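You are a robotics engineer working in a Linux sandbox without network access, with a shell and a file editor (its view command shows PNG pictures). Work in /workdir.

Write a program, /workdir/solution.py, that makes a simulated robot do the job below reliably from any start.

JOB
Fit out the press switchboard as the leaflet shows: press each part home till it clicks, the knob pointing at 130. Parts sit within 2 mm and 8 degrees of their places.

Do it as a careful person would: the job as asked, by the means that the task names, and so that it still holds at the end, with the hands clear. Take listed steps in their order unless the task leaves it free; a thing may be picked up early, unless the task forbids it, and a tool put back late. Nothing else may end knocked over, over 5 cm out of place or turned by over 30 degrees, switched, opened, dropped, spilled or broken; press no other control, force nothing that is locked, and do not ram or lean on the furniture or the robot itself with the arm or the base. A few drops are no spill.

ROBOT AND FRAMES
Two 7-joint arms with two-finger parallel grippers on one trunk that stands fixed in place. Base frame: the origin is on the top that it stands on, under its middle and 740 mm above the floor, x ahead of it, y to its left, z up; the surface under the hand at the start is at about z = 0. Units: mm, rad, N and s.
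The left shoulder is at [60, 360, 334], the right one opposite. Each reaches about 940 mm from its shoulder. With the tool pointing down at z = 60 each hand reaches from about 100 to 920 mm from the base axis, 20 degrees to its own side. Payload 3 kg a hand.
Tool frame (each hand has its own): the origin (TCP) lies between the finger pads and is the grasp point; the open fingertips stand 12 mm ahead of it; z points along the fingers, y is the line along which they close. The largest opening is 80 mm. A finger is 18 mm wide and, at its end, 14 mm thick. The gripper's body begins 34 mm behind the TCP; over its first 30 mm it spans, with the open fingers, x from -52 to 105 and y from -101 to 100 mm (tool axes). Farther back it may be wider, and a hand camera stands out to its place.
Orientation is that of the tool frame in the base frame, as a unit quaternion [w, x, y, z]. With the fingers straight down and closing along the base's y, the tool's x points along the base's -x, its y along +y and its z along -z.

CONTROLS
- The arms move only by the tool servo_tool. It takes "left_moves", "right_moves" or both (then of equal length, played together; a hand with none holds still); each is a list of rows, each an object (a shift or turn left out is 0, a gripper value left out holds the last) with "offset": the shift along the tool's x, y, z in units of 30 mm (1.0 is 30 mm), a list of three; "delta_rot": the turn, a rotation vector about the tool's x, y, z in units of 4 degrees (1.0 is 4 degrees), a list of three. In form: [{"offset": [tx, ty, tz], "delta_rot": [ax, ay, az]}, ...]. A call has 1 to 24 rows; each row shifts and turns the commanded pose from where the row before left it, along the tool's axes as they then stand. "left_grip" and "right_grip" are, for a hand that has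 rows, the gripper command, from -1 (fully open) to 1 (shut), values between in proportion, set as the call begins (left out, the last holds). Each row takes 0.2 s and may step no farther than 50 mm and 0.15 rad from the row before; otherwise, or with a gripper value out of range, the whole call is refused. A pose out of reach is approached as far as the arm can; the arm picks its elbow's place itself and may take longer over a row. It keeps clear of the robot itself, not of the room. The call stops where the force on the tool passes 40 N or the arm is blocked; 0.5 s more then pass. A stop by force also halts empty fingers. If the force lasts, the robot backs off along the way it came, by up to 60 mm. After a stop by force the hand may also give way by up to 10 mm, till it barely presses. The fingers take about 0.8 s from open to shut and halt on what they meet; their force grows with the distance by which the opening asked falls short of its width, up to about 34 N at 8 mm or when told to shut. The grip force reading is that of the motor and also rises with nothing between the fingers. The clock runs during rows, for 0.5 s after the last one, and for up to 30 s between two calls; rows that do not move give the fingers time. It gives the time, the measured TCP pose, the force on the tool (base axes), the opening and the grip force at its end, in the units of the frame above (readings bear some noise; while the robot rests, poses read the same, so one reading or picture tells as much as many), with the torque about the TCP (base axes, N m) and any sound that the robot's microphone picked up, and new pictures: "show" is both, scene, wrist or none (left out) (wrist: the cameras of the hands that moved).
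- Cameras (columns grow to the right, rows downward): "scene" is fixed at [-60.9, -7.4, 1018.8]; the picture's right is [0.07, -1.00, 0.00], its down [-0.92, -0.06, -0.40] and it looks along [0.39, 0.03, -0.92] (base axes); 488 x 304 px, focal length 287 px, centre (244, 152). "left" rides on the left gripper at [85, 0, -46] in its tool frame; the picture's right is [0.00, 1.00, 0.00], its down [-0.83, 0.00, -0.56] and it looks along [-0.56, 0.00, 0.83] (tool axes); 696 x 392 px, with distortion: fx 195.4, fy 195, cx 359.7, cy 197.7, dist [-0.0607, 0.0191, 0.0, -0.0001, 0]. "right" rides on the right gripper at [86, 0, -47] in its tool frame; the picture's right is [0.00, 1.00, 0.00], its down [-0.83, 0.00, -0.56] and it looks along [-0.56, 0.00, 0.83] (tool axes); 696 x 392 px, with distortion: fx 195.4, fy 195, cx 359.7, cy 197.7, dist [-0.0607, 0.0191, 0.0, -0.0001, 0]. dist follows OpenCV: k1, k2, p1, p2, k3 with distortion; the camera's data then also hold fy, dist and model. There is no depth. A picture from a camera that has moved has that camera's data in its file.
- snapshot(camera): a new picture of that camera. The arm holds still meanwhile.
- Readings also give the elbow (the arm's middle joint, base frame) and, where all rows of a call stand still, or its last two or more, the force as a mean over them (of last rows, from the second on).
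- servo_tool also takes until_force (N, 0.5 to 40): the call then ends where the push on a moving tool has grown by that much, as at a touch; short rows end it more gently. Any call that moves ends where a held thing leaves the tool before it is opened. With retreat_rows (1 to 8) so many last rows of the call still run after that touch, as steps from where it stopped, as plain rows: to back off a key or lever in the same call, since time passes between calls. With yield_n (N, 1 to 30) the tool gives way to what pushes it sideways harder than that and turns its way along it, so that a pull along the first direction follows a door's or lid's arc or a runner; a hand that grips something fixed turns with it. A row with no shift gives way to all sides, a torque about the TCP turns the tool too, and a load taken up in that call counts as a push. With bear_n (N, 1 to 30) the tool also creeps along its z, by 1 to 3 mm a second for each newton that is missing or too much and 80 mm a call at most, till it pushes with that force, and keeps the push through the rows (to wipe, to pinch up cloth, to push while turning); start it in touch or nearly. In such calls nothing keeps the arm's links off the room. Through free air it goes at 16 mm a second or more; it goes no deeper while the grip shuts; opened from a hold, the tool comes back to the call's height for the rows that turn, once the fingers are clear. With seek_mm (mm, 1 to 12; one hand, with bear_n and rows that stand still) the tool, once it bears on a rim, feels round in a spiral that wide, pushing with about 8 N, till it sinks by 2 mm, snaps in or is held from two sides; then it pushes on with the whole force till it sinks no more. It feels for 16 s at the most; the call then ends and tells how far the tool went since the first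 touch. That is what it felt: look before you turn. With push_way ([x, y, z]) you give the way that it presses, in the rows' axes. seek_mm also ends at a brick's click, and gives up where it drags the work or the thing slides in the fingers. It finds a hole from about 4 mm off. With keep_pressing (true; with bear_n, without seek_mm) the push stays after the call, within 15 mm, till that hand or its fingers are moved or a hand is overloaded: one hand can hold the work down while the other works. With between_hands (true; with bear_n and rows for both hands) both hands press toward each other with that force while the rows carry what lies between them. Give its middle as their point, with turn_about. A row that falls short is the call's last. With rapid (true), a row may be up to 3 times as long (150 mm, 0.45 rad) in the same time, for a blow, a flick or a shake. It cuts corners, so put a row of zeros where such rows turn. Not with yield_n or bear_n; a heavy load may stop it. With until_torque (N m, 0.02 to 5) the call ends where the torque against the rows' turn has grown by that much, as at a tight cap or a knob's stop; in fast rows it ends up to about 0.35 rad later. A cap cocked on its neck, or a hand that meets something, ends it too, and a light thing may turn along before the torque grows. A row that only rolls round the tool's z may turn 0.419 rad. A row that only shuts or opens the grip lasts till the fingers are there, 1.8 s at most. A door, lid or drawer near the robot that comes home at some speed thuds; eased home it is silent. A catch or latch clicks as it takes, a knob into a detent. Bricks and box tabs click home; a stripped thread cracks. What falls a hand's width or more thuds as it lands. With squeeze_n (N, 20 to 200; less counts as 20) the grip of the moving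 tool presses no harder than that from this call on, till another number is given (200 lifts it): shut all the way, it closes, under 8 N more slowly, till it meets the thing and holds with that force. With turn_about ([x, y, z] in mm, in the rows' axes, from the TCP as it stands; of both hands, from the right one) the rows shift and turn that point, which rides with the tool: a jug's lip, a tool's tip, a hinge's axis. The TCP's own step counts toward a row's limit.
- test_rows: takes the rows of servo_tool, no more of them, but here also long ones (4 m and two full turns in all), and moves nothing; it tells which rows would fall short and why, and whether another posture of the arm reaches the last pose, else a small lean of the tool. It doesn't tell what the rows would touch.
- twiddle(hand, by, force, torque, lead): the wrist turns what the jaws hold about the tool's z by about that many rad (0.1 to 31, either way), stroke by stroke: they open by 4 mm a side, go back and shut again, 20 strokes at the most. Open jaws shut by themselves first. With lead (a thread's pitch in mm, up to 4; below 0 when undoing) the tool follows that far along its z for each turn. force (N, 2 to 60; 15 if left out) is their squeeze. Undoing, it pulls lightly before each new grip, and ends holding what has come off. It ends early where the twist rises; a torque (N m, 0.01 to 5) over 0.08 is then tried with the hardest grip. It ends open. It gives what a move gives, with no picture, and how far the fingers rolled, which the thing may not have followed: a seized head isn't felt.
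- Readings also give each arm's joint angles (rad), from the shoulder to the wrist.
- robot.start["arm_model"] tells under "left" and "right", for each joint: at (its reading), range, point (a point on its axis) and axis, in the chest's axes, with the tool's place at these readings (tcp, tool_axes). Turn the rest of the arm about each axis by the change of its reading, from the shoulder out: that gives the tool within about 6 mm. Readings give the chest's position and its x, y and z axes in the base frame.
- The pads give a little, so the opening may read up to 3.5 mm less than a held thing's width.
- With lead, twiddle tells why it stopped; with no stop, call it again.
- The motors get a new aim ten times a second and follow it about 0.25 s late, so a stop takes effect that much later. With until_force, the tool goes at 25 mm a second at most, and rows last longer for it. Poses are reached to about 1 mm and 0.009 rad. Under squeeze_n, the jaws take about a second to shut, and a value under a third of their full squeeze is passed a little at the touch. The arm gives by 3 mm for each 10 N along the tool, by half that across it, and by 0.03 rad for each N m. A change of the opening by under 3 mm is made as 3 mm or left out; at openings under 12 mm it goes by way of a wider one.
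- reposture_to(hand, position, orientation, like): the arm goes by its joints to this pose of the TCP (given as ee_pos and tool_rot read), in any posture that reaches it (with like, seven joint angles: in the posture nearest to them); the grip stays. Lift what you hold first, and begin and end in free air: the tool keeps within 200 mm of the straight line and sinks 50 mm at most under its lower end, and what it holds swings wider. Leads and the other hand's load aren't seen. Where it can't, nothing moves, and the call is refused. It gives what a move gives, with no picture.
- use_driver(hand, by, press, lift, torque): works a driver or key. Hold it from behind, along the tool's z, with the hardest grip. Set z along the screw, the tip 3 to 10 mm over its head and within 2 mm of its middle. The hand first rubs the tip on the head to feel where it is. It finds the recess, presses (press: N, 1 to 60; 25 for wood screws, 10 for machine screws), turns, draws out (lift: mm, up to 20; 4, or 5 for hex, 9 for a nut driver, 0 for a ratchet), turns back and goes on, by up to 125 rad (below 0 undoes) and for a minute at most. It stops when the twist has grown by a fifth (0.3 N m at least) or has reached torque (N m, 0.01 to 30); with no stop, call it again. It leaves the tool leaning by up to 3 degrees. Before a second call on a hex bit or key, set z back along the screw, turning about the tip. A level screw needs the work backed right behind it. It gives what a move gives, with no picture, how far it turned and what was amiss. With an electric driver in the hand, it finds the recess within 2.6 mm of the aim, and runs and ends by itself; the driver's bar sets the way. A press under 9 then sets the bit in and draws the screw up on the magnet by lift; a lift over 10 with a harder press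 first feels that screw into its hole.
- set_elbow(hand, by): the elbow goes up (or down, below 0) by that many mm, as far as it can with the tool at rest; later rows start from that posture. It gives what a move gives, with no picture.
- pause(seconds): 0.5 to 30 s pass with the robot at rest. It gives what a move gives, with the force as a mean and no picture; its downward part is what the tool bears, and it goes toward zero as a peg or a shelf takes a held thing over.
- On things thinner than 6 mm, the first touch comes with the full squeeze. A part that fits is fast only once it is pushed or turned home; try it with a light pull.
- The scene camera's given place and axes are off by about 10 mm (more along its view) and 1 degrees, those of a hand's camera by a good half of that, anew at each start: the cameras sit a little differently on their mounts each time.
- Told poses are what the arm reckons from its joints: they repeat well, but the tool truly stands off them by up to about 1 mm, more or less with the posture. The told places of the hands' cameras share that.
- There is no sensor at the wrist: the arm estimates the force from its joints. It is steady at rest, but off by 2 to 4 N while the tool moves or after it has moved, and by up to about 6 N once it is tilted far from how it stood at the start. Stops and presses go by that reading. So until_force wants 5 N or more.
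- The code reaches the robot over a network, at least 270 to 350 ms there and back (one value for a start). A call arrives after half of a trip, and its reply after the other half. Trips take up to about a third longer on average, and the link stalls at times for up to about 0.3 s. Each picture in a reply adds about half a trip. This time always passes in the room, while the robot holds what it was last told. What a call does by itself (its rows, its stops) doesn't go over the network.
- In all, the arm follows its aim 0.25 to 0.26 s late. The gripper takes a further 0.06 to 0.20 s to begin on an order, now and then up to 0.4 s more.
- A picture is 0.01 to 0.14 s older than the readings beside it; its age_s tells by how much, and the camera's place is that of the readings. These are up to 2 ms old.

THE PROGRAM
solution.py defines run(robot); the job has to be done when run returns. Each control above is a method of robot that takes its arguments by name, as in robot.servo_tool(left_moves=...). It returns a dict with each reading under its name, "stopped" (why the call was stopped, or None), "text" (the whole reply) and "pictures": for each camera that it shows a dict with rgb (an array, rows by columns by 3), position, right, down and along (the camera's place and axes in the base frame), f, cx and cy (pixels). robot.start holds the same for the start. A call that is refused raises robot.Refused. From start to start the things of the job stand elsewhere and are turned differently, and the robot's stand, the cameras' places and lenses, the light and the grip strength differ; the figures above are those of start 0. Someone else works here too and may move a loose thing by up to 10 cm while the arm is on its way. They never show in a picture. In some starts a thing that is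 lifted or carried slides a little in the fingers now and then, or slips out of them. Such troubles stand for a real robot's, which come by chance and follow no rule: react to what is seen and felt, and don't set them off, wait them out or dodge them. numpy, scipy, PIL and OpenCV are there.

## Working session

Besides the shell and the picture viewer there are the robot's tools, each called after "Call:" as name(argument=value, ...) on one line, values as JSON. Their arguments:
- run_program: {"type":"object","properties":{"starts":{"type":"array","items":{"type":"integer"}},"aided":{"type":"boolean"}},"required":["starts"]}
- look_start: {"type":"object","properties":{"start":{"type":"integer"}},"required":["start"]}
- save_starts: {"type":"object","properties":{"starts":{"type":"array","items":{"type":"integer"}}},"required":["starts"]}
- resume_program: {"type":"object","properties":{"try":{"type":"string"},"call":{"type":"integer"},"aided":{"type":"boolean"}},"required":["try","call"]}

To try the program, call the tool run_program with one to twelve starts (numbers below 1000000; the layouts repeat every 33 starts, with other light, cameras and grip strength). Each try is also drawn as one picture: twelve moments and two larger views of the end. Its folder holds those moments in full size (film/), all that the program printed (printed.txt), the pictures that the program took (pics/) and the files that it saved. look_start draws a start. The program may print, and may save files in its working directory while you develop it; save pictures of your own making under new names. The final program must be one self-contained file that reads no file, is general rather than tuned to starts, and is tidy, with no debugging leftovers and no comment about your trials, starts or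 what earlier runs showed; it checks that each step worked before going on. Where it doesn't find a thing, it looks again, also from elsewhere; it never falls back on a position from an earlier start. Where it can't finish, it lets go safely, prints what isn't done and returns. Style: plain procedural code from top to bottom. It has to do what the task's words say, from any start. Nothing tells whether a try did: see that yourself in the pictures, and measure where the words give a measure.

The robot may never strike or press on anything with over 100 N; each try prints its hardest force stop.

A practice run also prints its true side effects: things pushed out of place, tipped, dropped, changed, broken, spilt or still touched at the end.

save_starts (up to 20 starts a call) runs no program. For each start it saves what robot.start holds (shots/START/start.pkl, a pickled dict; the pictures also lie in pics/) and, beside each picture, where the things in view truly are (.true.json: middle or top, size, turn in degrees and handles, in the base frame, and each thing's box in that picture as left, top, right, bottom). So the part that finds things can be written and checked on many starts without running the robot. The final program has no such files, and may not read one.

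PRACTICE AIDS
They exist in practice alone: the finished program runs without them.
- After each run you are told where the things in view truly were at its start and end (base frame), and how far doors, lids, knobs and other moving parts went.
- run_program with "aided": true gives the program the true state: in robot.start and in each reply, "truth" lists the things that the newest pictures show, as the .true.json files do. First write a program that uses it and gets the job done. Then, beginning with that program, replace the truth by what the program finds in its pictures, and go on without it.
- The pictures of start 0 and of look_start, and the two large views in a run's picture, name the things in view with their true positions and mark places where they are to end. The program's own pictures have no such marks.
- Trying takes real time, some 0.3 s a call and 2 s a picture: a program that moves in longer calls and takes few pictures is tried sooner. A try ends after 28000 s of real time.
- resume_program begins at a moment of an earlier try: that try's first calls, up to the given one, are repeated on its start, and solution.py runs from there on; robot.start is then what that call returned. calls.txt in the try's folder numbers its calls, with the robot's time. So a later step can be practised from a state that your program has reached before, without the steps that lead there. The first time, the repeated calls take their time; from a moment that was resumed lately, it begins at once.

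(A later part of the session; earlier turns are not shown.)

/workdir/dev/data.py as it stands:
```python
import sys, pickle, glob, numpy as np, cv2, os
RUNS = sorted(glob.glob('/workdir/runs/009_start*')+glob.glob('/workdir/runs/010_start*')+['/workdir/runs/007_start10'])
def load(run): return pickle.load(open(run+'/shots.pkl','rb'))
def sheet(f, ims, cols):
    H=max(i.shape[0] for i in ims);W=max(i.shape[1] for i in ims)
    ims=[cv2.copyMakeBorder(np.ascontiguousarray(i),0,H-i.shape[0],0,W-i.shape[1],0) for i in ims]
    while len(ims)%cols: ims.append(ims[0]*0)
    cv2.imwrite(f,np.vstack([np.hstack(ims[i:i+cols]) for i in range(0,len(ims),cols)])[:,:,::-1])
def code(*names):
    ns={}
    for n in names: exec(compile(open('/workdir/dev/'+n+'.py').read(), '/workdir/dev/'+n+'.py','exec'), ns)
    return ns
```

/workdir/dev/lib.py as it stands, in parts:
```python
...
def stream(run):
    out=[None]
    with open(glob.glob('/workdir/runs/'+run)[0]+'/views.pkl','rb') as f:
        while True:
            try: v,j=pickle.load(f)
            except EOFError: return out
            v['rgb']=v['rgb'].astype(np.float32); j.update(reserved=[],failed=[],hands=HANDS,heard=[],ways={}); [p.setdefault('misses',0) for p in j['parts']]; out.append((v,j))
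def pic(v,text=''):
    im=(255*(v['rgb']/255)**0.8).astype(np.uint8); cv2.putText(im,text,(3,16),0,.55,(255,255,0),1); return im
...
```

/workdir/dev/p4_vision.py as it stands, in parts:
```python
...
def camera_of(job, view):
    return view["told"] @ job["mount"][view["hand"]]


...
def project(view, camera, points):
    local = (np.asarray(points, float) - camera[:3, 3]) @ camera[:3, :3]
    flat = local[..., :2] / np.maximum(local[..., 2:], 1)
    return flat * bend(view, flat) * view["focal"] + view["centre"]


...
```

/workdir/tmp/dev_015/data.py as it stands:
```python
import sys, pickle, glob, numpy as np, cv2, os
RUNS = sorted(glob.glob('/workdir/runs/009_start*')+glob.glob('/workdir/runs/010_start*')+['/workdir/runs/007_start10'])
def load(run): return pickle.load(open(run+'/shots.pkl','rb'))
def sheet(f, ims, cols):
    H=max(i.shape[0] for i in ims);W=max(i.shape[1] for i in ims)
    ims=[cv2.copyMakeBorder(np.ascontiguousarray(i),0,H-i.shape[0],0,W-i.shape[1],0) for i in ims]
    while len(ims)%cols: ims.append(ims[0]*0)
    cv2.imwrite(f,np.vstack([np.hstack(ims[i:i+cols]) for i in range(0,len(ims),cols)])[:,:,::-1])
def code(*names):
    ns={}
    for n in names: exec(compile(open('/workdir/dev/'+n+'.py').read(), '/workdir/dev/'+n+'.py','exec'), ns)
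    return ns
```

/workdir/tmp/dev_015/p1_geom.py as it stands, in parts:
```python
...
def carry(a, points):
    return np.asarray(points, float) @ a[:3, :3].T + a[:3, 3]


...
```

Call:
run_program(starts=[1,7,22,25,28,30,18,3,12,16,20,27], aided=true)

```text
start 1: the program ran to its end; ended at 1428 s after 709 calls; force stops 0; side effects: none; picture: runs/029_start1/film.png
truly, at the start (base frame, mm): fuse carrier middle [386.0, 181.0, 24.0], turned -158.0 degrees; fuse carrier middle [346.0, 313.0, 24.0], turned 126.0 degrees; heater relay middle [253.0, 322.0, 27.0], turned -142.0 degrees; press timer middle [198.0, 191.0, 28.0], turned 180.0 degrees; red pilot lamp middle [312.0, -353.0, 23.0], turned 0.0 degrees; green pilot lamp middle [271.0, -267.0, 23.0], turned 153.0 degrees; heat knob middle [271.0, -431.0, 10.0], turned 129.0 degrees; terminal cover middle [362.0, -207.0, 23.0], turned -24.0 degrees; switchboard leaflet middle [623.0, -196.0, 133.0], turned -88.0 degrees; press switchboard middle [365.0, -20.0, 41.0], turned -90.0 degrees; electrical parts board middle [365.0, -20.0, 13.0], turned -90.0 degrees; blue work shorts middle [626.0, 319.0, 33.0], its own corners (two of the hem, then the upper outer ends) [[574.0, 328.0, 1.0], [579.0, 211.0, 1.0], [687.0, 197.0, 3.0], [714.0, 346.0, 3.0]], the middle of its top edge [642.0, 241.0, 1.0], 18% lying open
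truly, at the end (base frame, mm): fuse carrier middle [406.0, 92.0, 74.0], turned 90.0 degrees; fuse carrier middle [406.0, 42.0, 74.0], turned 90.0 degrees; heater relay middle [410.0, -30.0, 82.0], turned -90.0 degrees; press timer middle [411.0, -112.0, 89.0], turned -90.0 degrees; red pilot lamp middle [317.0, 92.0, 70.0], turned 170.0 degrees; green pilot lamp middle [317.0, 42.0, 70.0], turned -168.0 degrees; heat knob middle [313.0, -30.0, 65.0], turned -90.0 degrees; terminal cover middle [313.0, -112.0, 63.0], turned 90.0 degrees
All parts have clicked home.

start 7: the program ran to its end; ended at 882 s after 444 calls; force stops 2, the hardest at 40 N; side effects: none; picture: runs/029_start7/film.png
truly, at the start (base frame, mm): fuse carrier middle [327.0, 4.0, 24.0], turned -62.0 degrees; fuse carrier middle [361.0, -156.0, 24.0], turned 9.0 degrees; heater relay middle [248.0, -178.0, 27.0], turned 168.0 degrees; press timer middle [425.0, -160.0, 49.0], turned -90.0 degrees; red pilot lamp middle [237.0, -611.0, 23.0], turned 139.0 degrees; green pilot lamp middle [262.0, -811.0, 11.0], turned 40.0 degrees; heat knob middle [288.0, -659.0, 22.0], turned -32.0 degrees; terminal cover middle [463.0, -594.0, 23.0], turned -174.0 degrees; switchboard leaflet middle [617.0, -587.0, 133.0], turned -91.0 degrees; press switchboard middle [365.0, -370.0, 41.0], turned -90.0 degrees; blue work shorts middle [626.0, -30.0, 33.0], its own corners (two of the hem, then the upper outer ends) [[574.0, -22.0, 1.0], [579.0, -139.0, 1.0], [687.0, -153.0, 3.0], [714.0, -4.0, 3.0]], the middle of its top edge [642.0, -108.0, 1.0], 18% lying open; electrical parts board middle [365.0, -370.0, 13.0], turned -90.0 degrees
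truly, at the end (base frame, mm): fuse carrier middle [406.0, -308.0, 74.0], turned 90.0 degrees; fuse carrier middle [406.0, -258.0, 74.0], turned 90.0 degrees; heater relay middle [410.0, -380.0, 82.0], turned -90.0 degrees; press timer middle [410.0, -462.0, 89.0], turned -90.0 degrees; red pilot lamp middle [143.0, -381.0, 11.0], turned 19.0 degrees; green pilot lamp middle [262.0, -811.0, 11.0], turned 40.0 degrees; heat knob middle [288.0, -659.0, 22.0], turned -32.0 degrees; terminal cover middle [473.0, -595.0, 23.0], turned 179.0 degrees; wooden stacking cup middle [310.0, 640.0, 17.0], turned -90.0 degrees
Not done: red lamp, green lamp, knob, cover

start 22: the program ran to its end; ended at 1591 s after 805 calls; force stops 0; side effects: none; picture: runs/029_start22/film.png
truly, at the start (base frame, mm): fuse carrier middle [459.0, 28.0, 12.0], turned 81.0 degrees; fuse carrier middle [272.0, -33.0, 24.0], turned -48.0 degrees; heater relay middle [450.0, -115.0, 27.0], turned -140.0 degrees; press timer middle [224.0, -347.0, 34.0], turned 177.0 degrees; red pilot lamp middle [204.0, -558.0, 16.0], turned 175.0 degrees; green pilot lamp middle [198.0, -620.0, 11.0], turned 158.0 degrees; heat knob middle [205.0, -715.0, 16.0], turned 84.0 degrees; terminal cover middle [430.0, -645.0, 23.0], turned -126.0 degrees; blue work shorts middle [626.0, -30.0, 33.0], its own corners (two of the hem, then the upper outer ends) [[574.0, -22.0, 1.0], [579.0, -139.0, 1.0], [687.0, -153.0, 3.0], [714.0, -4.0, 3.0]], the middle of its top edge [642.0, -108.0, 1.0], 18% lying open; press switchboard middle [365.0, -370.0, 41.0], turned -90.0 degrees; green tray middle [380.0, 292.0, 20.0], turned -90.0 degrees; electrical parts board middle [365.0, -370.0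, 13.0], turned -90.0 degrees
truly, at the end (base frame, mm): fuse carrier middle [406.0, -308.0, 74.0], turned 90.0 degrees; fuse carrier middle [405.0, -258.0, 74.0], turned 90.0 degrees; heater relay middle [410.0, -380.0, 82.0], turned -90.0 degrees; press timer middle [410.0, -462.0, 89.0], turned -90.0 degrees; red pilot lamp middle [317.0, -258.0, 70.0], turned 92.0 degrees; green pilot lamp middle [317.0, -308.0, 70.0], turned -56.0 degrees; heat knob middle [313.0, -380.0, 65.0], turned -90.0 degrees; terminal cover middle [313.0, -462.0, 63.0], turned -90.0 degrees; wooden stacking cup middle [310.0, 640.0, 17.0], turned -90.0 degrees
All parts have clicked home.

start 25: the program ran to its end; ended at 1331 s after 670 calls; force stops 0; side effects: none; picture: runs/029_start25/film.png
truly, at the start (base frame, mm): fuse carrier middle [361.0, 172.0, 24.0], turned 14.0 degrees; fuse carrier middle [183.0, 89.0, 12.0], turned 170.0 degrees; heater relay middle [377.0, 284.0, 27.0], turned -132.0 degrees; press timer middle [212.0, 257.0, 31.0], turned -180.0 degrees; red pilot lamp middle [264.0, -229.0, 23.0], turned -120.0 degrees; green pilot lamp middle [212.0, -325.0, 11.0], turned -11.0 degrees; heat knob middle [276.0, -325.0, 22.0], turned -72.0 degrees; terminal cover middle [357.0, -285.0, 23.0], turned -39.0 degrees; switchboard leaflet middle [630.0, -230.0, 133.0], turned -89.0 degrees; blue work shorts middle [626.0, 320.0, 33.0], its own corners (two of the hem, then the upper outer ends) [[573.0, 328.0, 1.0], [578.0, 211.0, 1.0], [687.0, 197.0, 3.0], [714.0, 346.0, 3.0]], the middle of its top edge [642.0, 242.0, 1.0], 18% lying open; press switchboard middle [365.0, -20.0, 41.0], turned -90.0 degrees; electrical parts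 board middle [365.0, -20.0, 13.0], turned -90.0 degrees
truly, at the end (base frame, mm): fuse carrier middle [405.0, 92.0, 74.0], turned 90.0 degrees; fuse carrier middle [405.0, 42.0, 74.0], turned 90.0 degrees; heater relay middle [410.0, -30.0, 82.0], turned -90.0 degrees; press timer middle [410.0, -112.0, 89.0], turned -90.0 degrees; red pilot lamp middle [317.0, 92.0, 70.0], turned -160.0 degrees; green pilot lamp middle [317.0, 42.0, 70.0], turned -163.0 degrees; heat knob middle [313.0, -30.0, 65.0], turned -90.0 degrees; terminal cover middle [313.0, -112.0, 63.0], turned -90.0 degrees
All parts have clicked home.

start 28: the program ran to its end; ended at 2027 s after 1058 calls; force stops 0; side effects: none; picture: runs/029_start28/film.png
truly, at the start (base frame, mm): fuse carrier middle [138.0, -218.0, 12.0], turned 177.0 degrees; fuse carrier middle [275.0, -27.0, 24.0], turned 12.0 degrees; heater relay middle [211.0, -17.0, 27.0], turned 157.0 degrees; press timer middle [262.0, -135.0, 49.0], turned 43.0 degrees; red pilot lamp middle [149.0, -641.0, 15.0], turned -137.0 degrees; green pilot lamp middle [138.0, -730.0, 11.0], turned 129.0 degrees; heat knob middle [220.0, -585.0, 22.0], turned 55.0 degrees; terminal cover middle [317.0, -638.0, 23.0], turned 126.0 degrees; blue work shorts middle [576.0, -31.0, 33.0], its own corners (two of the hem, then the upper outer ends) [[524.0, -22.0, 1.0], [529.0, -139.0, 1.0], [637.0, -153.0, 3.0], [664.0, -4.0, 3.0]], the middle of its top edge [592.0, -109.0, 1.0], 18% lying open
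truly, at the end (base frame, mm): fuse carrier middle [356.0, -258.0, 74.0], turned -90.0 degrees; fuse carrier middle [356.0, -308.0, 74.0], turned 90.0 degrees; heater relay middle [360.0, -380.0, 82.0], turned -90.0 degrees; press timer middle [361.0, -463.0, 89.0], turned -90.0 degrees; red pilot lamp middle [267.0, -258.0, 70.0], turned -160.0 degrees; green pilot lamp middle [267.0, -308.0, 70.0], turned -61.0 degrees; heat knob middle [263.0, -380.0, 65.0], turned -90.0 degrees; terminal cover middle [263.0, -462.0, 63.0], turned 90.0 degrees; wooden stacking cup middle [260.0, 640.0, 17.0], turned -90.0 degrees
All parts have clicked home.

start 30: the program ran to its end; ended at 2550 s after 1176 calls; force stops 8, the hardest at 40 N; side effects: none; picture: runs/029_start30/film.png
truly, at the start (base frame, mm): fuse carrier middle [303.0, -225.0, 24.0], turned -90.0 degrees; fuse carrier middle [212.0, -383.0, 20.0], turned -133.0 degrees; heater relay middle [291.0, -129.0, 27.0], turned -19.0 degrees; press timer middle [375.0, -119.0, 34.0], turned 117.0 degrees; red pilot lamp middle [185.0, -749.0, 11.0], turned 173.0 degrees; green pilot lamp middle [244.0, -660.0, 23.0], turned 126.0 degrees; heat knob middle [253.0, -775.0, 22.0], turned 50.0 degrees; terminal cover middle [454.0, -686.0, 23.0], turned -24.0 degrees; blue work shorts middle [626.0, -130.0, 33.0], its own corners (two of the hem, then the upper outer ends) [[574.0, -122.0, 1.0], [579.0, -239.0, 1.0], [687.0, -253.0, 3.0], [714.0, -104.0, 3.0]], the middle of its top edge [643.0, -208.0, 1.0], 18% lying open; press switchboard middle [365.0, -470.0, 41.0], turned -90.0 degrees; electrical parts board middle [365.0, -470.0, 13.0], turned -90.0 degrees
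truly, at the end (base frame, mm): fuse carrier middle [406.0, -408.0, 74.0], turned 90.0 degrees; fuse carrier middle [406.0, -358.0, 74.0], turned 90.0 degrees; heater relay middle [411.0, -480.0, 82.0], turned -90.0 degrees; press timer middle [411.0, -562.0, 89.0], turned -90.0 degrees; red pilot lamp middle [317.0, -358.0, 70.0], turned -82.0 degrees; green pilot lamp middle [317.0, -408.0, 70.0], turned -108.0 degrees; heat knob middle [314.0, -480.0, 65.0], turned -90.0 degrees; terminal cover middle [408.0, -690.0, 23.0], turned -150.0 degrees
Not done: cover

start 18: the program ran to its end; ended at 1416 s after 749 calls; force stops 0; side effects: none; picture: runs/029_start18/film.png
truly, at the start (base frame, mm): fuse carrier middle [356.0, 270.0, 24.0], turned -53.0 degrees; fuse carrier middle [209.0, 67.0, 19.0], turned -124.0 degrees; heater relay middle [234.0, 170.0, 27.0], turned 165.0 degrees; press timer middle [313.0, 410.0, 34.0], turned 134.0 degrees; red pilot lamp middle [302.0, -342.0, 11.0], turned -151.0 degrees; green pilot lamp middle [307.0, -257.0, 23.0], turned 144.0 degrees; heat knob middle [253.0, -288.0, 22.0], turned -161.0 degrees; terminal cover middle [456.0, -98.0, 23.0], turned 160.0 degrees; switchboard leaflet middle [619.0, -120.0, 133.0], turned -90.0 degrees; blue work shorts middle [626.0, 420.0, 33.0], its own corners (two of the hem, then the upper outer ends) [[573.0, 428.0, 1.0], [578.0, 311.0, 1.0], [687.0, 297.0, 3.0], [714.0, 446.0, 3.0]], the middle of its top edge [642.0, 342.0, 1.0], 18% lying open; press switchboard middle [365.0, 80.0, 41.0], turned -90.0 degrees; electrical parts board middle [365.0, 80.0, 13.0], turned -90.0 degrees
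truly, at the end (base frame, mm): fuse carrier middle [406.0, 192.0, 74.0], turned 90.0 degrees; fuse carrier middle [405.0, 142.0, 74.0], turned 90.0 degrees; heater relay middle [410.0, 70.0, 82.0], turned -90.0 degrees; press timer middle [410.0, -11.0, 89.0], turned -90.0 degrees; red pilot lamp middle [317.0, 192.0, 70.0], turned -48.0 degrees; green pilot lamp middle [317.0, 142.0, 70.0], turned -167.0 degrees; heat knob middle [313.0, 70.0, 65.0], turned -89.0 degrees; terminal cover middle [313.0, -12.0, 63.0], turned -90.0 degrees
All parts have clicked home.

start 3: the program ran to its end; ended at 1107 s after 512 calls; force stops 0; side effects: none; picture: runs/029_start3/film.png
truly, at the start (base frame, mm): fuse carrier middle [270.0, 416.0, 24.0], turned -119.0 degrees; fuse carrier middle [249.0, 276.0, 24.0], turned 162.0 degrees; heater relay middle [475.0, 403.0, 27.0], turned 100.0 degrees; press timer middle [402.0, 420.0, 34.0], turned 92.0 degrees; red pilot lamp middle [285.0, -288.0, 23.0], turned -28.0 degrees; green pilot lamp middle [230.0, -342.0, 11.0], turned -117.0 degrees; heat knob middle [311.0, -151.0, 22.0], turned 16.0 degrees; terminal cover middle [444.0, -133.0, 23.0], turned 136.0 degrees; switchboard leaflet middle [621.0, -82.0, 133.0], turned -90.0 degrees; blue work shorts middle [626.0, 420.0, 33.0], its own corners (two of the hem, then the upper outer ends) [[573.0, 428.0, 1.0], [578.0, 311.0, 1.0], [687.0, 297.0, 3.0], [714.0, 446.0, 3.0]], the middle of its top edge [642.0, 342.0, 1.0], 18% lying open; press switchboard middle [365.0, 80.0, 41.0], turned -90.0 degrees; electrical parts board middle [365.0, 80.0, 13.0], turned -90.0 degrees
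truly, at the end (base frame, mm): fuse carrier middle [518.0, 113.0, 22.0], turned 0.0 degrees; fuse carrier middle [405.0, 142.0, 74.0], turned 90.0 degrees; heater relay middle [475.0, 403.0, 27.0], turned 56.0 degrees; press timer middle [367.0, -257.0, 34.0], turned 151.0 degrees; red pilot lamp middle [285.0, -288.0, 23.0], turned -28.0 degrees; green pilot lamp middle [230.0, -342.0, 11.0], turned -117.0 degrees; heat knob middle [311.0, -151.0, 22.0], turned 16.0 degrees; terminal cover middle [444.0, -133.0, 23.0], turned 136.0 degrees
Not done: fuse, relay, timer, red lamp, green lamp, knob, cover

start 12: the program ran to its end; ended at 1456 s after 777 calls; force stops 0; side effects: none; picture: runs/029_start12/film.png
truly, at the start (base frame, mm): fuse carrier middle [428.0, 453.0, 24.0], turned 115.0 degrees; fuse carrier middle [201.0, -23.0, 19.0], turned -170.0 degrees; heater relay middle [235.0, 187.0, 27.0], turned -174.0 degrees; press timer middle [335.0, 457.0, 34.0], turned 98.0 degrees; red pilot lamp middle [185.0, -246.0, 11.0], turned 173.0 degrees; green pilot lamp middle [248.0, -220.0, 23.0], turned -16.0 degrees; heat knob middle [264.0, -310.0, 17.0], turned -72.0 degrees; terminal cover middle [425.0, -105.0, 23.0], turned -73.0 degrees; switchboard leaflet middle [626.0, -173.0, 133.0], turned -90.0 degrees; blue work shorts middle [626.0, 419.0, 33.0], its own corners (two of the hem, then the upper outer ends) [[574.0, 428.0, 1.0], [579.0, 311.0, 1.0], [687.0, 297.0, 3.0], [714.0, 446.0, 3.0]], the middle of its top edge [642.0, 341.0, 1.0], 18% lying open; press switchboard middle [365.0, 80.0, 41.0], turned -90.0 degrees; electrical parts board middle [365.0, 80.0, 13.0], turned -90.0 degrees
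truly, at the end (base frame, mm): fuse carrier middle [405.0, 142.0, 74.0], turned 90.0 degrees; fuse carrier middle [405.0, 192.0, 74.0], turned -90.0 degrees; heater relay middle [410.0, 70.0, 82.0], turned -90.0 degrees; press timer middle [410.0, -12.0, 89.0], turned -90.0 degrees; red pilot lamp middle [317.0, 192.0, 70.0], turned 33.0 degrees; green pilot lamp middle [317.0, 142.0, 70.0], turned 7.0 degrees; heat knob middle [313.0, 70.0, 65.0], turned -88.0 degrees; terminal cover middle [313.0, -12.0, 63.0], turned 90.0 degrees
All parts have clicked home.

start 16: the program ran to its end; ended at 774 s after 397 calls; force stops 0; side effects: none; picture: runs/029_start16/film.png
truly, at the start (base frame, mm): fuse carrier middle [231.0, -159.0, 24.0], turned 112.0 degrees; fuse carrier middle [412.0, -75.0, 24.0], turned -160.0 degrees; heater relay middle [209.0, -254.0, 23.0], turned -180.0 degrees; press timer middle [469.0, -240.0, 34.0], turned -33.0 degrees; red pilot lamp middle [240.0, -671.0, 23.0], turned -134.0 degrees; green pilot lamp middle [313.0, -736.0, 23.0], turned -65.0 degrees; heat knob middle [204.0, -788.0, 15.0], turned 90.0 degrees; terminal cover middle [466.0, -662.0, 23.0], turned -19.0 degrees; blue work shorts middle [626.0, -80.0, 33.0], its own corners (two of the hem, then the upper outer ends) [[574.0, -72.0, 1.0], [579.0, -189.0, 1.0], [687.0, -203.0, 3.0], [714.0, -54.0, 3.0]], the middle of its top edge [642.0, -158.0, 1.0], 18% lying open; press switchboard middle [365.0, -420.0, 41.0], turned -90.0 degrees; electrical parts board middle [365.0, -420.0, 13.0], turned -90.0 degrees
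truly, at the end (base frame, mm): fuse carrier middle [406.0, -358.0, 74.0], turned 90.0 degrees; fuse carrier middle [408.0, -333.0, 68.0], turned 90.0 degrees; heater relay middle [209.0, -254.0, 23.0], turned -180.0 degrees; press timer middle [469.0, -240.0, 34.0], turned -33.0 degrees; red pilot lamp middle [240.0, -671.0, 23.0], turned -134.0 degrees; green pilot lamp middle [313.0, -736.0, 23.0], turned -65.0 degrees; heat knob middle [204.0, -788.0, 15.0], turned 90.0 degrees; terminal cover middle [466.0, -662.0, 23.0], turned -19.0 degrees
Not done: fuse, relay, timer, red lamp, green lamp, knob, cover

start 20: the program ran to its end; ended at 638 s after 301 calls; force stops 0; side effects: none; picture: runs/029_start20/film.png
truly, at the start (base frame, mm): fuse carrier middle [248.0, -149.0, 24.0], turned 72.0 degrees; fuse carrier middle [165.0, -499.0, 12.0], turned -178.0 degrees; heater relay middle [313.0, -98.0, 27.0], turned -50.0 degrees; press timer middle [472.0, -198.0, 34.0], turned 5.0 degrees; red pilot lamp middle [276.0, -598.0, 23.0], turned -28.0 degrees; green pilot lamp middle [254.0, -734.0, 23.0], turned -172.0 degrees; heat knob middle [240.0, -782.0, 22.0], turned 102.0 degrees; terminal cover middle [418.0, -629.0, 23.0], turned 47.0 degrees; blue work shorts middle [626.0, -80.0, 33.0], its own corners (two of the hem, then the upper outer ends) [[574.0, -72.0, 1.0], [579.0, -189.0, 1.0], [687.0, -203.0, 3.0], [714.0, -54.0, 3.0]], the middle of its top edge [642.0, -158.0, 1.0], 18% lying open
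truly, at the end (base frame, mm): fuse carrier middle [406.0, -308.0, 74.0], turned 90.0 degrees; fuse carrier middle [406.0, -358.0, 74.0], turned -90.0 degrees; heater relay middle [637.0, -199.0, 27.0], turned -31.0 degrees; press timer middle [472.0, -198.0, 34.0], turned -5.0 degrees; red pilot lamp middle [276.0, -598.0, 23.0], turned -28.0 degrees; green pilot lamp middle [254.0, -734.0, 23.0], turned -172.0 degrees; heat knob middle [240.0, -782.0, 22.0], turned 102.0 degrees; terminal cover middle [418.0, -629.0, 23.0], turned 47.0 degrees; wooden stacking cup middle [310.0, 590.0, 17.0], turned -90.0 degrees
Not done: relay, timer, red lamp, green lamp, knob, cover

start 27: the program ran to its end; ended at 677 s after 339 calls; force stops 0; side effects: none; picture: runs/029_start27/film.png
truly, at the start (base frame, mm): fuse carrier middle [462.0, 349.0, 24.0], turned 161.0 degrees; fuse carrier middle [244.0, 231.0, 24.0], turned -97.0 degrees; heater relay middle [432.0, 237.0, 27.0], turned 158.0 degrees; press timer middle [203.0, 154.0, 29.0], turned -180.0 degrees; red pilot lamp middle [233.0, -192.0, 23.0], turned -151.0 degrees; green pilot lamp middle [212.0, -339.0, 11.0], turned -8.0 degrees; heat knob middle [285.0, -390.0, 22.0], turned -25.0 degrees; terminal cover middle [362.0, -208.0, 23.0], turned -10.0 degrees; switchboard leaflet middle [625.0, -214.0, 133.0], turned -89.0 degrees; blue work shorts middle [626.0, 319.0, 33.0], its own corners (two of the hem, then the upper outer ends) [[574.0, 328.0, 1.0], [579.0, 211.0, 1.0], [687.0, 197.0, 3.0], [714.0, 346.0, 3.0]], the middle of its top edge [642.0, 241.0, 1.0], 18% lying open; press switchboard middle [365.0, -20.0, 41.0], turned -90.0 degrees; electrical parts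 board middle [365.0, -20.0, 13.0], turned -90.0 degrees
truly, at the end (base frame, mm): fuse carrier middle [405.0, 42.0, 74.0], turned 90.0 degrees; fuse carrier middle [405.0, 92.0, 74.0], turned 90.0 degrees; heater relay middle [519.0, -85.0, 24.0], turned -179.0 degrees; press timer middle [203.0, 154.0, 29.0], turned -180.0 degrees; red pilot lamp middle [233.0, -192.0, 23.0], turned -151.0 degrees; green pilot lamp middle [212.0, -339.0, 11.0], turned -8.0 degrees; heat knob middle [285.0, -390.0, 22.0], turned -25.0 degrees; terminal cover middle [362.0, -208.0, 23.0], turned -10.0 degrees
Not done: relay, timer, red lamp, green lamp, knob, cover
```

```bash
cd /workdir; for s in 7 30; do echo == $s; grep -v -E "still|carry|  board|in hand|heard" runs/029_start$s/log.txt | tail -n 42 | sed 's/array(//g; s/  */ /g' | cut -c1-190; done
```

```text
== 7
[475|48|v52] lifted [ 0.1 -0.5 15. ] [-0. -0.1 0.1] None [-0.2, -0.1, -1.0]
[494|49|v53] at lead [ 0.2 0.1 -0. ] [ 0.1 -0. 0.2] None
[504|49|v53] pushed [-0.1 -1.2 2.5] [-0.2 0.5 0.5] [] stopped in row 10 (right hand): it sank and bears again, or is held from two sides; the commanded pose is now the measured one 0.349] / 
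[518|49|v53] touched [0.3 0.1 2.4] [ 0. -0. -0.1] [] stopped in row 11 (right hand): the force on the tool changed by as much as was asked; the commanded pose now lies on the row's line, as 
[520|49|v53] pressed [0.2 0.6 0.4] [-0.1 0.2 -0.1] ['snap'] None [-5.4, -0.9, 17.2]
[522|52|v53] plans relay ['right w36 cost 5.9 c34>b56 az-90']
[535|52|v54] at pick [-0.2 0.3 0.9] [-0.3 -0.1 -0.2] None [2.1, 0.9, 3.9]
[538|52|v54] gripped 35.5 36.0 [2.1, -1.3, 3.2]
[539|52|v54] lifted [ 0.1 -0.2 14.7] [-0.1 0.3 0.2] None [2.8, 0.6, -0.7]
[557|52|v55] at lead [0.3 0. 0. ] [-0.1 -0.2 0. ] None
[565|52|v55] pushed [-1.1 -0.9 1.1] [ 2. -1.5 -0.1] [] stopped in row 10 (right hand): it sank and bears again, or is held from two sides; the commanded pose is now the measured one .236] / 
[578|52|v55] touched [0.3 0.4 3.5] [-0.1 -0.1 0.1] [] stopped in row 11 (right hand): the force on the tool changed by as much as was asked; the commanded pose now lies on the row's line, as
[580|52|v55] pressed [0.6 0.9 0.2] [ 0.3 -0.2 0.1] ['snap'] None [1.5, 3.0, 17.7]
[582|54|v55] plans timer ['right w44 cost 0.4 b8>b8 az0']
[595|54|v56] at pick [-0.1 0.5 -0.3] [ 0.1 0. -0.1] None [1.4, -1.7, 3.9]
[598|54|v56] gripped 43.7 44.0 [0.9, -0.3, 2.4]
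[599|54|v56] lifted [-0. 0.1 14.4] [ 0. -0.1 -0.1] None [1.6, 0.3, 0.9]
[615|54|v56] DROP timer [[ -4. , -225.1, 33.1])]
[615|54|v56] gave up timer 0.0 False [ 409.8 -501.1 203. ] ['snap', 'thud'] None
[626|55|v59] measured timer right 0.00 False
[652|56|v63] sightings timer [[ -0.6, -227.1])]
[670|57|v66] measured timer right 0.44 ([ -3.1, -226.3, 33.5]), [-1., 0., 0.]), [200, 100, 81, 59, 48, 48, 13, -39])
[670|58|v66] plans timer ['right w44 cost 1.8 b54>c36 az0']
[701|59|v70] measured cover right 0.57 ([ 107.9, -226. , 23. ]), [-0., 0., -1.]), [213])
[701|60|v70] plans timer ['right w44 cost 1.9 b54>c36 az0']
[715|60|v71] at pick [ 0.2 0.1 -0.6] [ 0. -0.1 -0.1] None [2.0, 0.1, 2.7]
[718|60|v71] gripped 43.7 44.0 [1.4, 0.0, 1.6]
[719|60|v71] lifted [ 0.3 0.3 14.2] [-0.2 -0.2 -0. ] None [1.8, -0.2, -0.6]
[737|61|v72] at lead [ 0.1 -0. -0.2] [-0. 0. -0.1] None
[744|61|v72] pushed [0.6 0.6 3.4] [-0.8 -0.1 0.1] [] stopped in row 10 (right hand): it sank and bears again, or is held from two sides; the commanded pose is now the measured one 0.524] / t
[756|61|v72] touched [ 0.4 -0.1 3.5] [-0.1 0. -0.2] [] stopped in row 9 (right hand): the force on the tool changed by as much as was asked; the commanded pose now lies on the row's line, as
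[758|61|v72] pressed [ 0.9 -0.6 -0.5] [-0.2 -0.1 -0.2] ['snap'] None [-1.5, 1.6, 14.1]
[760|95|v72] plans red lamp ['right w21 cost 2.0 b37>b24 az28']
[803|95|v73] at pick [ 0.1 -0.1 -0.3] [ 0.1 -0.2 -0.1] None [-0.9, 1.1, 0.7]
[805|95|v73] gripped 23.8 21.4 [-0.9, 1.0, 0.7]
[806|95|v73] lifted [ 0.1 -0. 13.6] [ 0.1 -0.2 0. ] None [2.1, -1.0, 0.4]
[823|95|v73] DROP red lamp [[-222.9, -10. , 10.2])]
[823|95|v73] gave up red lamp 0.0 False [ 289.2 -276.5 188.4] ['snap', 'thud'] None
[840|96|v76] measured red lamp right 0.00 False
[866|96|v80] sightings red lamp [[-217.8, -16.8])]
[875|97|v83] measured red lamp right 0.45 ([-222.3, -10.4, 9.1]), [0.4, 0.9, 0.2]), [60])
[875|98|v83] plans red lamp ['none']
== 30
[2163|133|v157] at pick [-0.4 -0.1 -0.6] [ 0.1 -0.1 0.3] None [1.7, 1.3, -0.7]
[2166|133|v157] gripped 58.5 59.0 [2.9, 0.7, -1.6]
[2167|133|v157] lifted [-0.4 -0.3 13.9] [ 0.2 -0. -0.1] None [2.6, 0.7, -0.9]
[2179|133|v158] at lead [ 0.1 -0.2 -0.1] [-0. -0.1 -0.1] None
[2188|133|v158] pushed [ 4.7 1.1 17.2] [-0. -0.1 0.1] [] stopped in row 10 (right hand): the force on the tool passed its limit at 40 N (the readings are from after the stop); the commanded 
[2193|133|v159] at lead [-0.4 0.5 0.3] [-0. -0.1 0.1] None
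[2194|133|v159] pushed [-0.4 0.1 17.3] [-0. -0.1 0.1] [] stopped in row 3 (right hand): the force on the tool passed its limit at 40 N (the readings are from after the stop); the commanded p
[2196|134|v159] replan right w59 cost 1.6 b4>b4 az-60 lay [ 40. -220. 12.] [-0. -0. -1.] THEN right w59 cost 0.9 b4>b4 az-1
[2210|135|v159] laid [ 0.3 -0.4 0.9] [ 0.2 -0. -0. ] None
[2234|136|v162] measured cover right 0.58 ([ 39.7, -219.3, 23.5]), [-0., 0., -1.]), [212])
[2234|136|v162] plans cover ['right w59 cost 0.9 b4>b4 az-1']
[2249|137|v163] at pick [-0. -0.1 -0.5] [0.2 0.1 0.2] None [2.3, 0.6, 1.5]
[2252|137|v163] gripped 58.5 59.0 [1.5, 0.4, 1.1]
[2254|137|v163] lifted [-0.1 -0.2 13.8] [ 0.1 -0. 0.2] None [1.5, 1.2, -0.7]
[2266|137|v164] at lead [-0. 0.2 0.2] [ 0.2 0.1 -0.2] None
[2283|137|v164] pushed [-0.3 1.2 17.2] [-0.2 0.1 -0.9] [] None 98, 0.611, -1.377] / right_elbow: [217.9, -243.0, 595.1] / right joints allow a turn about the tool's z of: [3.491, -3.84] / th
[2288|137|v165] at lead [ 0.6 -0.2 -0.5] [ 0.3 -0.3 0.7] None
[2305|137|v165] pushed [-4.8 -2.6 17.4] [-0. -0.3 0.6] [] None 9, 0.564, -1.398] / right_elbow: [213.0, -258.1, 604.0] / right joints allow a turn about the tool's z of: [3.665, -2.967] / th
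[2307|139|v165] replan right w59 cost 1.6 b4>b4 az-60 lay [ 40. -220. 12.] [-0. -0. -1.] THEN right w59 cost 0.9 b4>b4 az-1
[2321|139|v165] laid [ 0. -0.4 0.7] [ 0.2 -0. 0.1] None
[2345|140|v168] measured cover right 0.59 ([ 39.7, -220.3, 23.4]), [-0., 0., -1.]), [217])
[2345|141|v168] plans cover ['right w59 cost 0.9 b4>b4 az-1']
[2360|141|v169] at pick [-0. -0.1 0. ] [ 0. -0.2 0.1] None [2.3, 0.5, 0.7]
[2362|141|v169] gripped 58.5 59.0 [2.4, 0.6, 0.8]
[2364|141|v169] lifted [-0. 0. 13.6] [ 0. -0.2 0.1] None [3.0, 0.4, 0.2]
[2376|141|v170] at lead [0.3 0.1 0.1] [ 0.1 0. -0.4] None
[2393|141|v170] pushed [-0.4 1.5 16.8] [-0. -0.2 -0.9] [] None 03, 0.609, -1.382] / right_elbow: [218.1, -243.2, 595.0] / right joints allow a turn about the tool's z of: [3.491, -3.84] / th
[2398|141|v171] at lead [ 0.3 -0.1 0. ] [-0. -0. 0.8] None
[2416|141|v171] pushed [ 0.4 5.4 17. ] [0.1 0.3 0.9] [] None .051, 0.578, -1.365] / right_elbow: [212.0, -251.1, 602.0] / right joints allow a turn about the tool's z of: [3.491, -3.84] / th
[2417|142|v171] replan right w59 cost 1.6 b4>b4 az-60 lay [ 40. -220. 12.] [-0. -0. -1.] THEN right w59 cost 0.9 b4>b4 az-1
[2431|143|v171] laid [0.3 0. 0.4] [-0.2 -0.2 -0. ] None
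[2456|144|v174] measured cover right 0.59 ([ 40.3, -219.3, 23.4]), [-0., -0., -1.]), [215])
[2456|144|v174] plans cover ['right w59 cost 0.9 b4>b4 az-1']
[2471|144|v175] at pick [-0.1 -0.3 -0.6] [ 0.1 -0.3 -0.2] None [2.0, -0.3, 2.0]
[2474|144|v175] gripped 58.5 59.0 [2.0, -0.8, 1.4]
[2475|144|v175] lifted [-0.1 -0.4 14.1] [ 0. -0.4 -0.2] None [1.5, 0.5, -0.7]
[2487|145|v176] at lead [-0.2 0.1 0.2] [ 0.2 0. -0.1] None
[2505|145|v176] pushed [-0.2 0.6 17.6] [ 0.1 -0.2 0.5] [] None 01, 0.611, -1.407] / right_elbow: [218.1, -243.0, 595.0] / right joints allow a turn about the tool's z of: [3.491, -3.84] / th
[2510|145|v177] at lead [ 0.1 -0.3 -0.5] [ 0. -0. -0.5] None
[2527|145|v177] pushed [ 2.3 5.8 17.5] [-0.2 0.2 -0.5] [] None 66, 0.586, -1.346] / right_elbow: [212.9, -248.2, 599.9] / right joints allow a turn about the tool's z of: [3.491, -2.967] / t
[2529|146|v177] replan right w59 cost 1.6 b4>b4 az-60 lay [ 40. -220. 12.] [-0. -0. -1.] THEN right w59 cost 0.9 b4>b4 az-1
[2543|146|v177] laid [-0.1 0. 0.7] [-0.3 -0.1 0.1] None
```

```bash
cd /workdir; cat > tmp/v.py <<'E'
"""v.py RUN views... : montage of views (cropped around the picture centre with optional @half)"""
import sys; sys.path.insert(0,'/workdir/dev')
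from lib import *
ims=[]
for a in sys.argv[1:]:
    if '_' in a: S=stream(a); name=a; continue
    v=S[int(a)][0]; ims.append(pic(v,name[-7:]+' v'+a))
n=3 if len(ims)>4 else 2
while len(ims)%n: ims.append(ims[0]*0)
im=np.vstack([np.hstack(ims[i:i+n]) for i in range(0,len(ims),n)])
cv2.imwrite('tmp/a.png',cv2.resize(im,None,fx=1800/im.shape[1],fy=1800/im.shape[1],interpolation=cv2.INTER_CUBIC)[...,::-1])
E
grep -E "DROP|cover" runs/029_start30/log.txt | head -12 | sed 's/array(//g; s/  */ /g' | cut -c1-190; python tmp/v.py 029_start30 172 173 174 176 029_start7 81 82
```

```text
[178|17|v34] sightings cover [[ 91.1, -216. ]), [ 66.7, -129.1])]
[195|18|v37] measured cover right 0.57 ([ 89. , -216.1, 23.2]), [ 0., -0., -1.]), [211])
[613|64|v54] DROP relay [[-39.8, -17.7, 74.4])]
[724|73|v69] still cover 0.60 54 [0.5 0.4 0. ] [-0. 0. -0.1]
[819|78|v71] DROP timer [[ -43.7, -250.8, 45.7])]
[875|83|v82] still cover 0.54 28 [ 0.3 -0.1 0. ] [-0. 0. -0.1]
[1092|92|v91] plans cover ['right w59 cost 4.7 c36>c36 az-180']
[1102|93|v92] still cover 0.60 93 [0.2 0.5 0.1] [ 0. -0. 0.2]
[1132|93|v92] DROP cover [[-305. , -211.4, 10.1])]
[1132|93|v92] gave up cover 0.0 False [ 255.1 -611.3 182.3] ['snap', 'thud'] None
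[1147|93|v95] measured cover right 0.00 False
[1174|94|v99] sightings cover [[-300. , -208.3]), [180.5, 465.5])]
```

View /workdir/tmp/a.png

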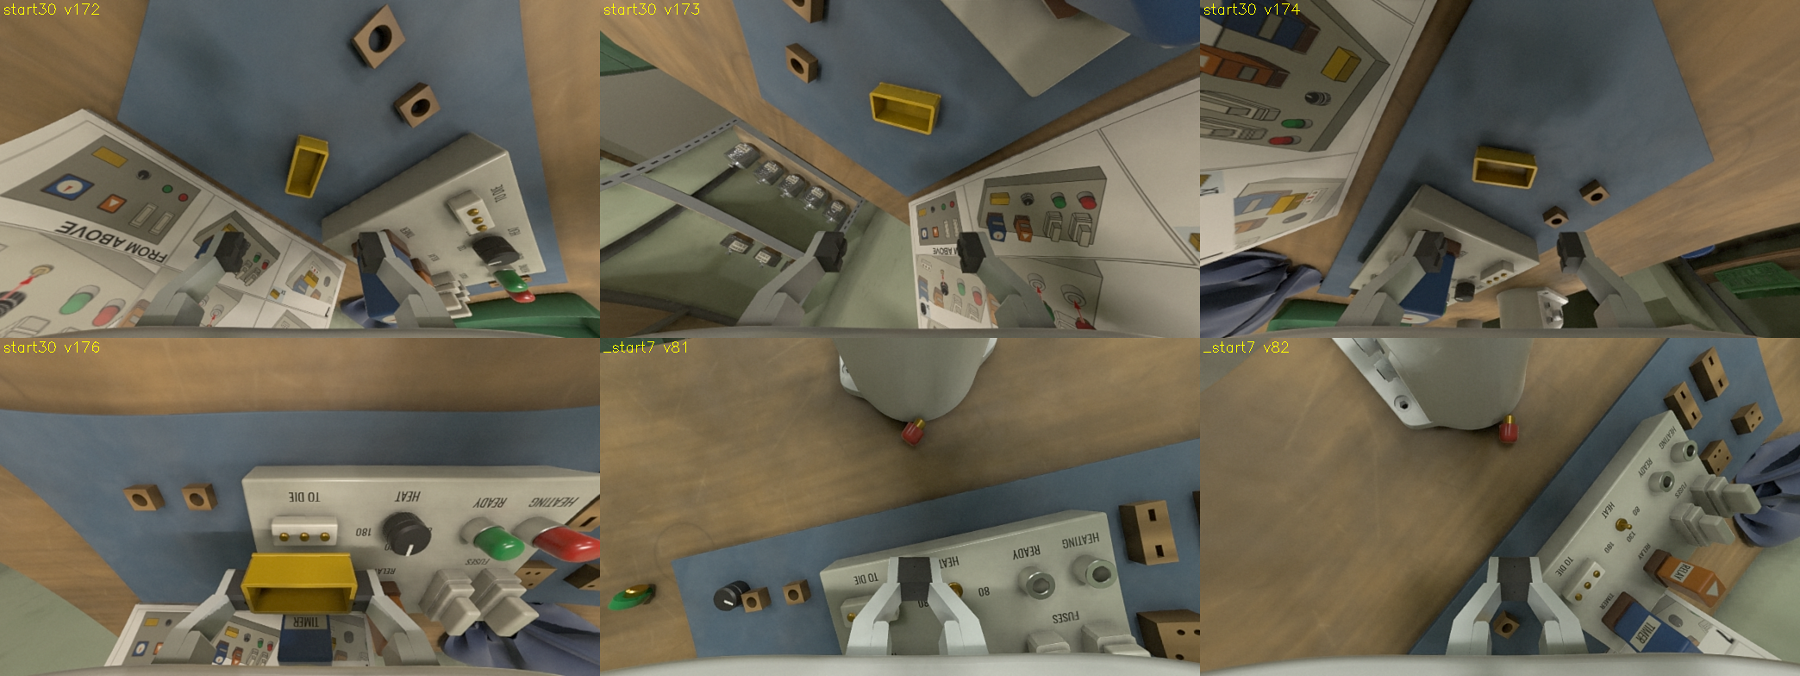

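```bash
cd /workdir; for s in 3 16 20 27; do echo == $s; grep -v -E "still|carry|  board|in hand|heard" runs/029_start$s/log.txt | tail -n 9 | sed 's/array(//g; s/  */ /g' | cut -c1-190; done
```

```text
== 3
[1033|132|v94] plans fuse ['left w44 cost 6.2 b42>c64 az90', 'none']
[1045|132|v95] at pick [-0.1 0.1 -0.1] [-0. -0.1 -0.2] None [0.4, -1.5, 1.0]
[1047|132|v95] gripped 43.2 44.0 [0.1, -1.1, 1.0]
[1048|132|v95] lifted [-0.3 -0.3 14. ] [-0.1 -0.2 -0.1] None [-0.9, -0.8, -0.6]
[1065|132|v96] at lead [-0.3 -0.2 -0. ] [0.1 0.1 0.2] None
[1070|132|v96] pushed [ 0. -0.5 4.8] [-0.7 -0.2 -0. ] [] stopped in row 10 (left hand): it sank and bears again, or is held from two sides; the commanded pose is now the measured one tool's 
[1095|133|v96] touched [0.5 0.2 3.7] [ 0.2 0.1 -0. ] [] stopped in row 12 (right hand): the force on the tool changed by as much as was asked; the commanded pose now lies on the row's line, 
[1098|133|v96] pressed [ 1.1 0.5 -0.8] [ 0.1 -0.1 -0. ] ['snap'] None [-4.1, -4.5, 18.3]
[1100|133|v96] plans fuse ['none']
== 16
[578|49|v68] sightings fuse [[289.3, -24.3]), [-242.6, 63.8])]
[601|51|v71] measured fuse right 0.08 ([-241.9, 52.3, 67.1]), [-0.8, -0.6, -0.1]), [-137])
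[641|59|v77] sightings fuse [[284.5, -43. ]), [-242.6, 63.8]), [48., 96.]), [ 84., 100.])]
[667|61|v80] measured fuse right 0.08 ([-240.7, 51.5, 70.9]), [-0.8, -0.6, -0.2]), [-139])
[678|65|v83] measured fuse right 0.00 False
[689|68|v86] measured fuse right 0.07 ([97.5, 80.3, 47.9]), [-1. , -0.2, 0.1]), [-117])
[744|74|v98] sightings fuse [[289.1, -24.3]), [-241.9, 63.5])]
[768|75|v101] measured fuse right 0.09 ([-240. , 51.6, 68.9]), [-0.8, -0.6, -0.1]), [-134])
[768|75|v101] plans fuse []
== 20
[550|43|v50] at pick [0.2 0.2 0.3] [-0.1 0. 0. ] None [-1.2, -1.1, 1.7]
[553|43|v50] gripped 35.6 36.0 [-1.4, -1.7, 2.0]
[554|43|v50] lifted [-0.1 -0.5 14.1] [-0.1 0.1 -0. ] None [1.0, -1.8, -2.0]
[575|43|v50] DROP relay [[272.2, 221.3, 25.8])]
[575|43|v50] gave up relay 0.0 False [ 431.7 -411.9 202.3] ['snap', 'thud, thud'] None
[585|44|v53] measured relay right 0.00 False
[607|44|v57] sightings relay [[267.7, 215.8])]
[628|46|v60] measured relay right 0.43 ([272.4, 220.2, 25. ]), [-1. , -0.1, 0.3]), [114, 72, 3, -5])
[628|46|v60] plans relay ['none']
== 27
[530|42|v50] lifted [-0.8 -0.1 14.2] [-0.1 -0.1 0.1] None [-3.3, -0.2, -2.0]
[551|42|v50] DROP relay [[154. , -65.4, 22.8])]
[551|42|v50] gave up relay 0.0 False [420.9 14.4 198.2] ['snap', 'thud'] None
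[563|43|v53] measured relay left 0.00 False
[580|44|v57] sightings relay []
[606|45|v65] sightings relay []
[628|46|v71] sightings relay []
[670|48|v83] sightings relay []
[670|48|v83] plans relay []
```

```bash
cd /workdir; grep -E "DROP|measured fuse" runs/029_start3/log.txt runs/029_start16/log.txt | sed 's/array(//g; s/  */ /g' | cut -c6-150 | head -20; cat > tmp/v2.py <<'E'
"""v2.py RUN x,y,z views... : crops round a board-relative place"""
import sys; sys.path.insert(0,'/workdir/dev')
from lib import *
ims=[]
for a in sys.argv[1:]:
    if '_' in a: S=stream(a); name=a; continue
    if ',' in a: P=np.array(a.strip('@').split(','),float); continue
    v,job=S[int(a)]; c=project(v,camera_of(job,v),carry(job['board'],P))
    im=cv2.resize(cv2.getRectSubPix(pic(v),(150,130),(float(c[0]),float(c[1]))),None,fx=3,fy=3,interpolation=cv2.INTER_CUBIC)
    cv2.putText(im,name[-7:]+' v'+a,(3,16),0,.55,(255,255,0),1); ims.append(im)
while len(ims)%4: ims.append(ims[0]*0)
cv2.imwrite('tmp/a.png',np.vstack([np.hstack(ims[i:i+4]) for i in range(0,len(ims),4)])[...,::-1])
E
python tmp/v2.py 029_start27 154,-65,23 51 52 53 64 029_start16 43,87,68 65 68 81 82 029_start20 272,221,25 58 59 029_start3 153,33,22 93 96
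```

```text
029_start3/log.txt:[72|8|v15] measured fuse left 0.56 ([-93.7, 336.8, 22.6]), [ 0. , -1. , 0.3]), [278])
029_start3/log.txt:[88|10|v18] measured fuse left 0.44 ([-115. , 196.8, 22.7]), [ 0. , -1. , 0.3]), [161])
029_start3/log.txt:[316|55|v45] measured fuse left 0.58 ([-93.3, 336.2, 22.6]), [ 0. , -1. , 0.3]), [293])
029_start3/log.txt:[430|85|v49] measured fuse left 0.57 ([-217.3, 1.8, 10.4]), [ 0. , -1. , 0.3]), [273])
029_start3/log.txt:[470|87|v50] DROP fuse [[154.6, 32.8, 21.3]), [-113.8, 196.8, 22.8])]
029_start3/log.txt:[483|91|v53] measured fuse left 0.00 False
029_start3/log.txt:[582|105|v74] measured fuse right 0.21 ([150.8, 37.7, 13.4]), [-0.6, -0.5, -0.5]), [-27])
029_start3/log.txt:[588|106|v75] measured fuse right 0.52 ([153.2, 32.7, 22. ]), [-0. , -1. , 0.2]), [167])
029_start3/log.txt:[835|116|v79] measured fuse left 0.55 ([-221.9, -199.6, 10.5]), [-0. , -1. , 0.3]), [260])
029_start3/log.txt:[876|117|v80] DROP fuse [[154.6, 32.8, 21.3]), [ 56.1, 167.2, 23.1])]
029_start3/log.txt:[890|120|v83] measured fuse left 0.08 ([ 55.7, 152.3, 26.5]), [1., 0., 0.]), [-90])
029_start3/log.txt:[928|125|v90] measured fuse right 0.48 ([ 54.9, 167. , 23.2]), [ 0. , -1. , 0.3]), [149])
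029_start3/log.txt:[1033|132|v94] measured fuse left 0.56 ([-217.3, 0.1, 10.5]), [ 0. , -1. , 0.3]), [267])
029_start16/log.txt:[79|7|v15] measured fuse left 0.54 ([ 47.6, 344.5, 22.5]), [-0. , -1. , 0.3]), [251])
029_start16/log.txt:[96|10|v18] measured fuse left 0.59 ([-133.2, 261. , 22.8]), [ 0. , -1. , 0.3]), [276])
029_start16/log.txt:[245|23|v38] DROP fuse [[ 0.1, 11.6, 64.5]), [ 46.7, 344.4, 21.7])]
029_start16/log.txt:[268|27|v41] measured fuse right 0.43 ([ 0.7, 11.9, 64.6]), [-0. , -0.9, -0.5]), [100])
029_start16/log.txt:[308|28|v42] DROP fuse [[ 6.1, 37.6, 64.4]), [ 46.7, 344.4, 21.7])]
029_start16/log.txt:[320|32|v45] measured fuse right 0.52 ([ 7.2, 38. , 64.5]), [ 0. , -0.7, -0.7]), [153])
029_start16/log.txt:[436|38|v51] measured fuse left 0.54 ([ -0.3, 339.3, 22.7]), [-0. , -1. , 0.3]), [233])
```

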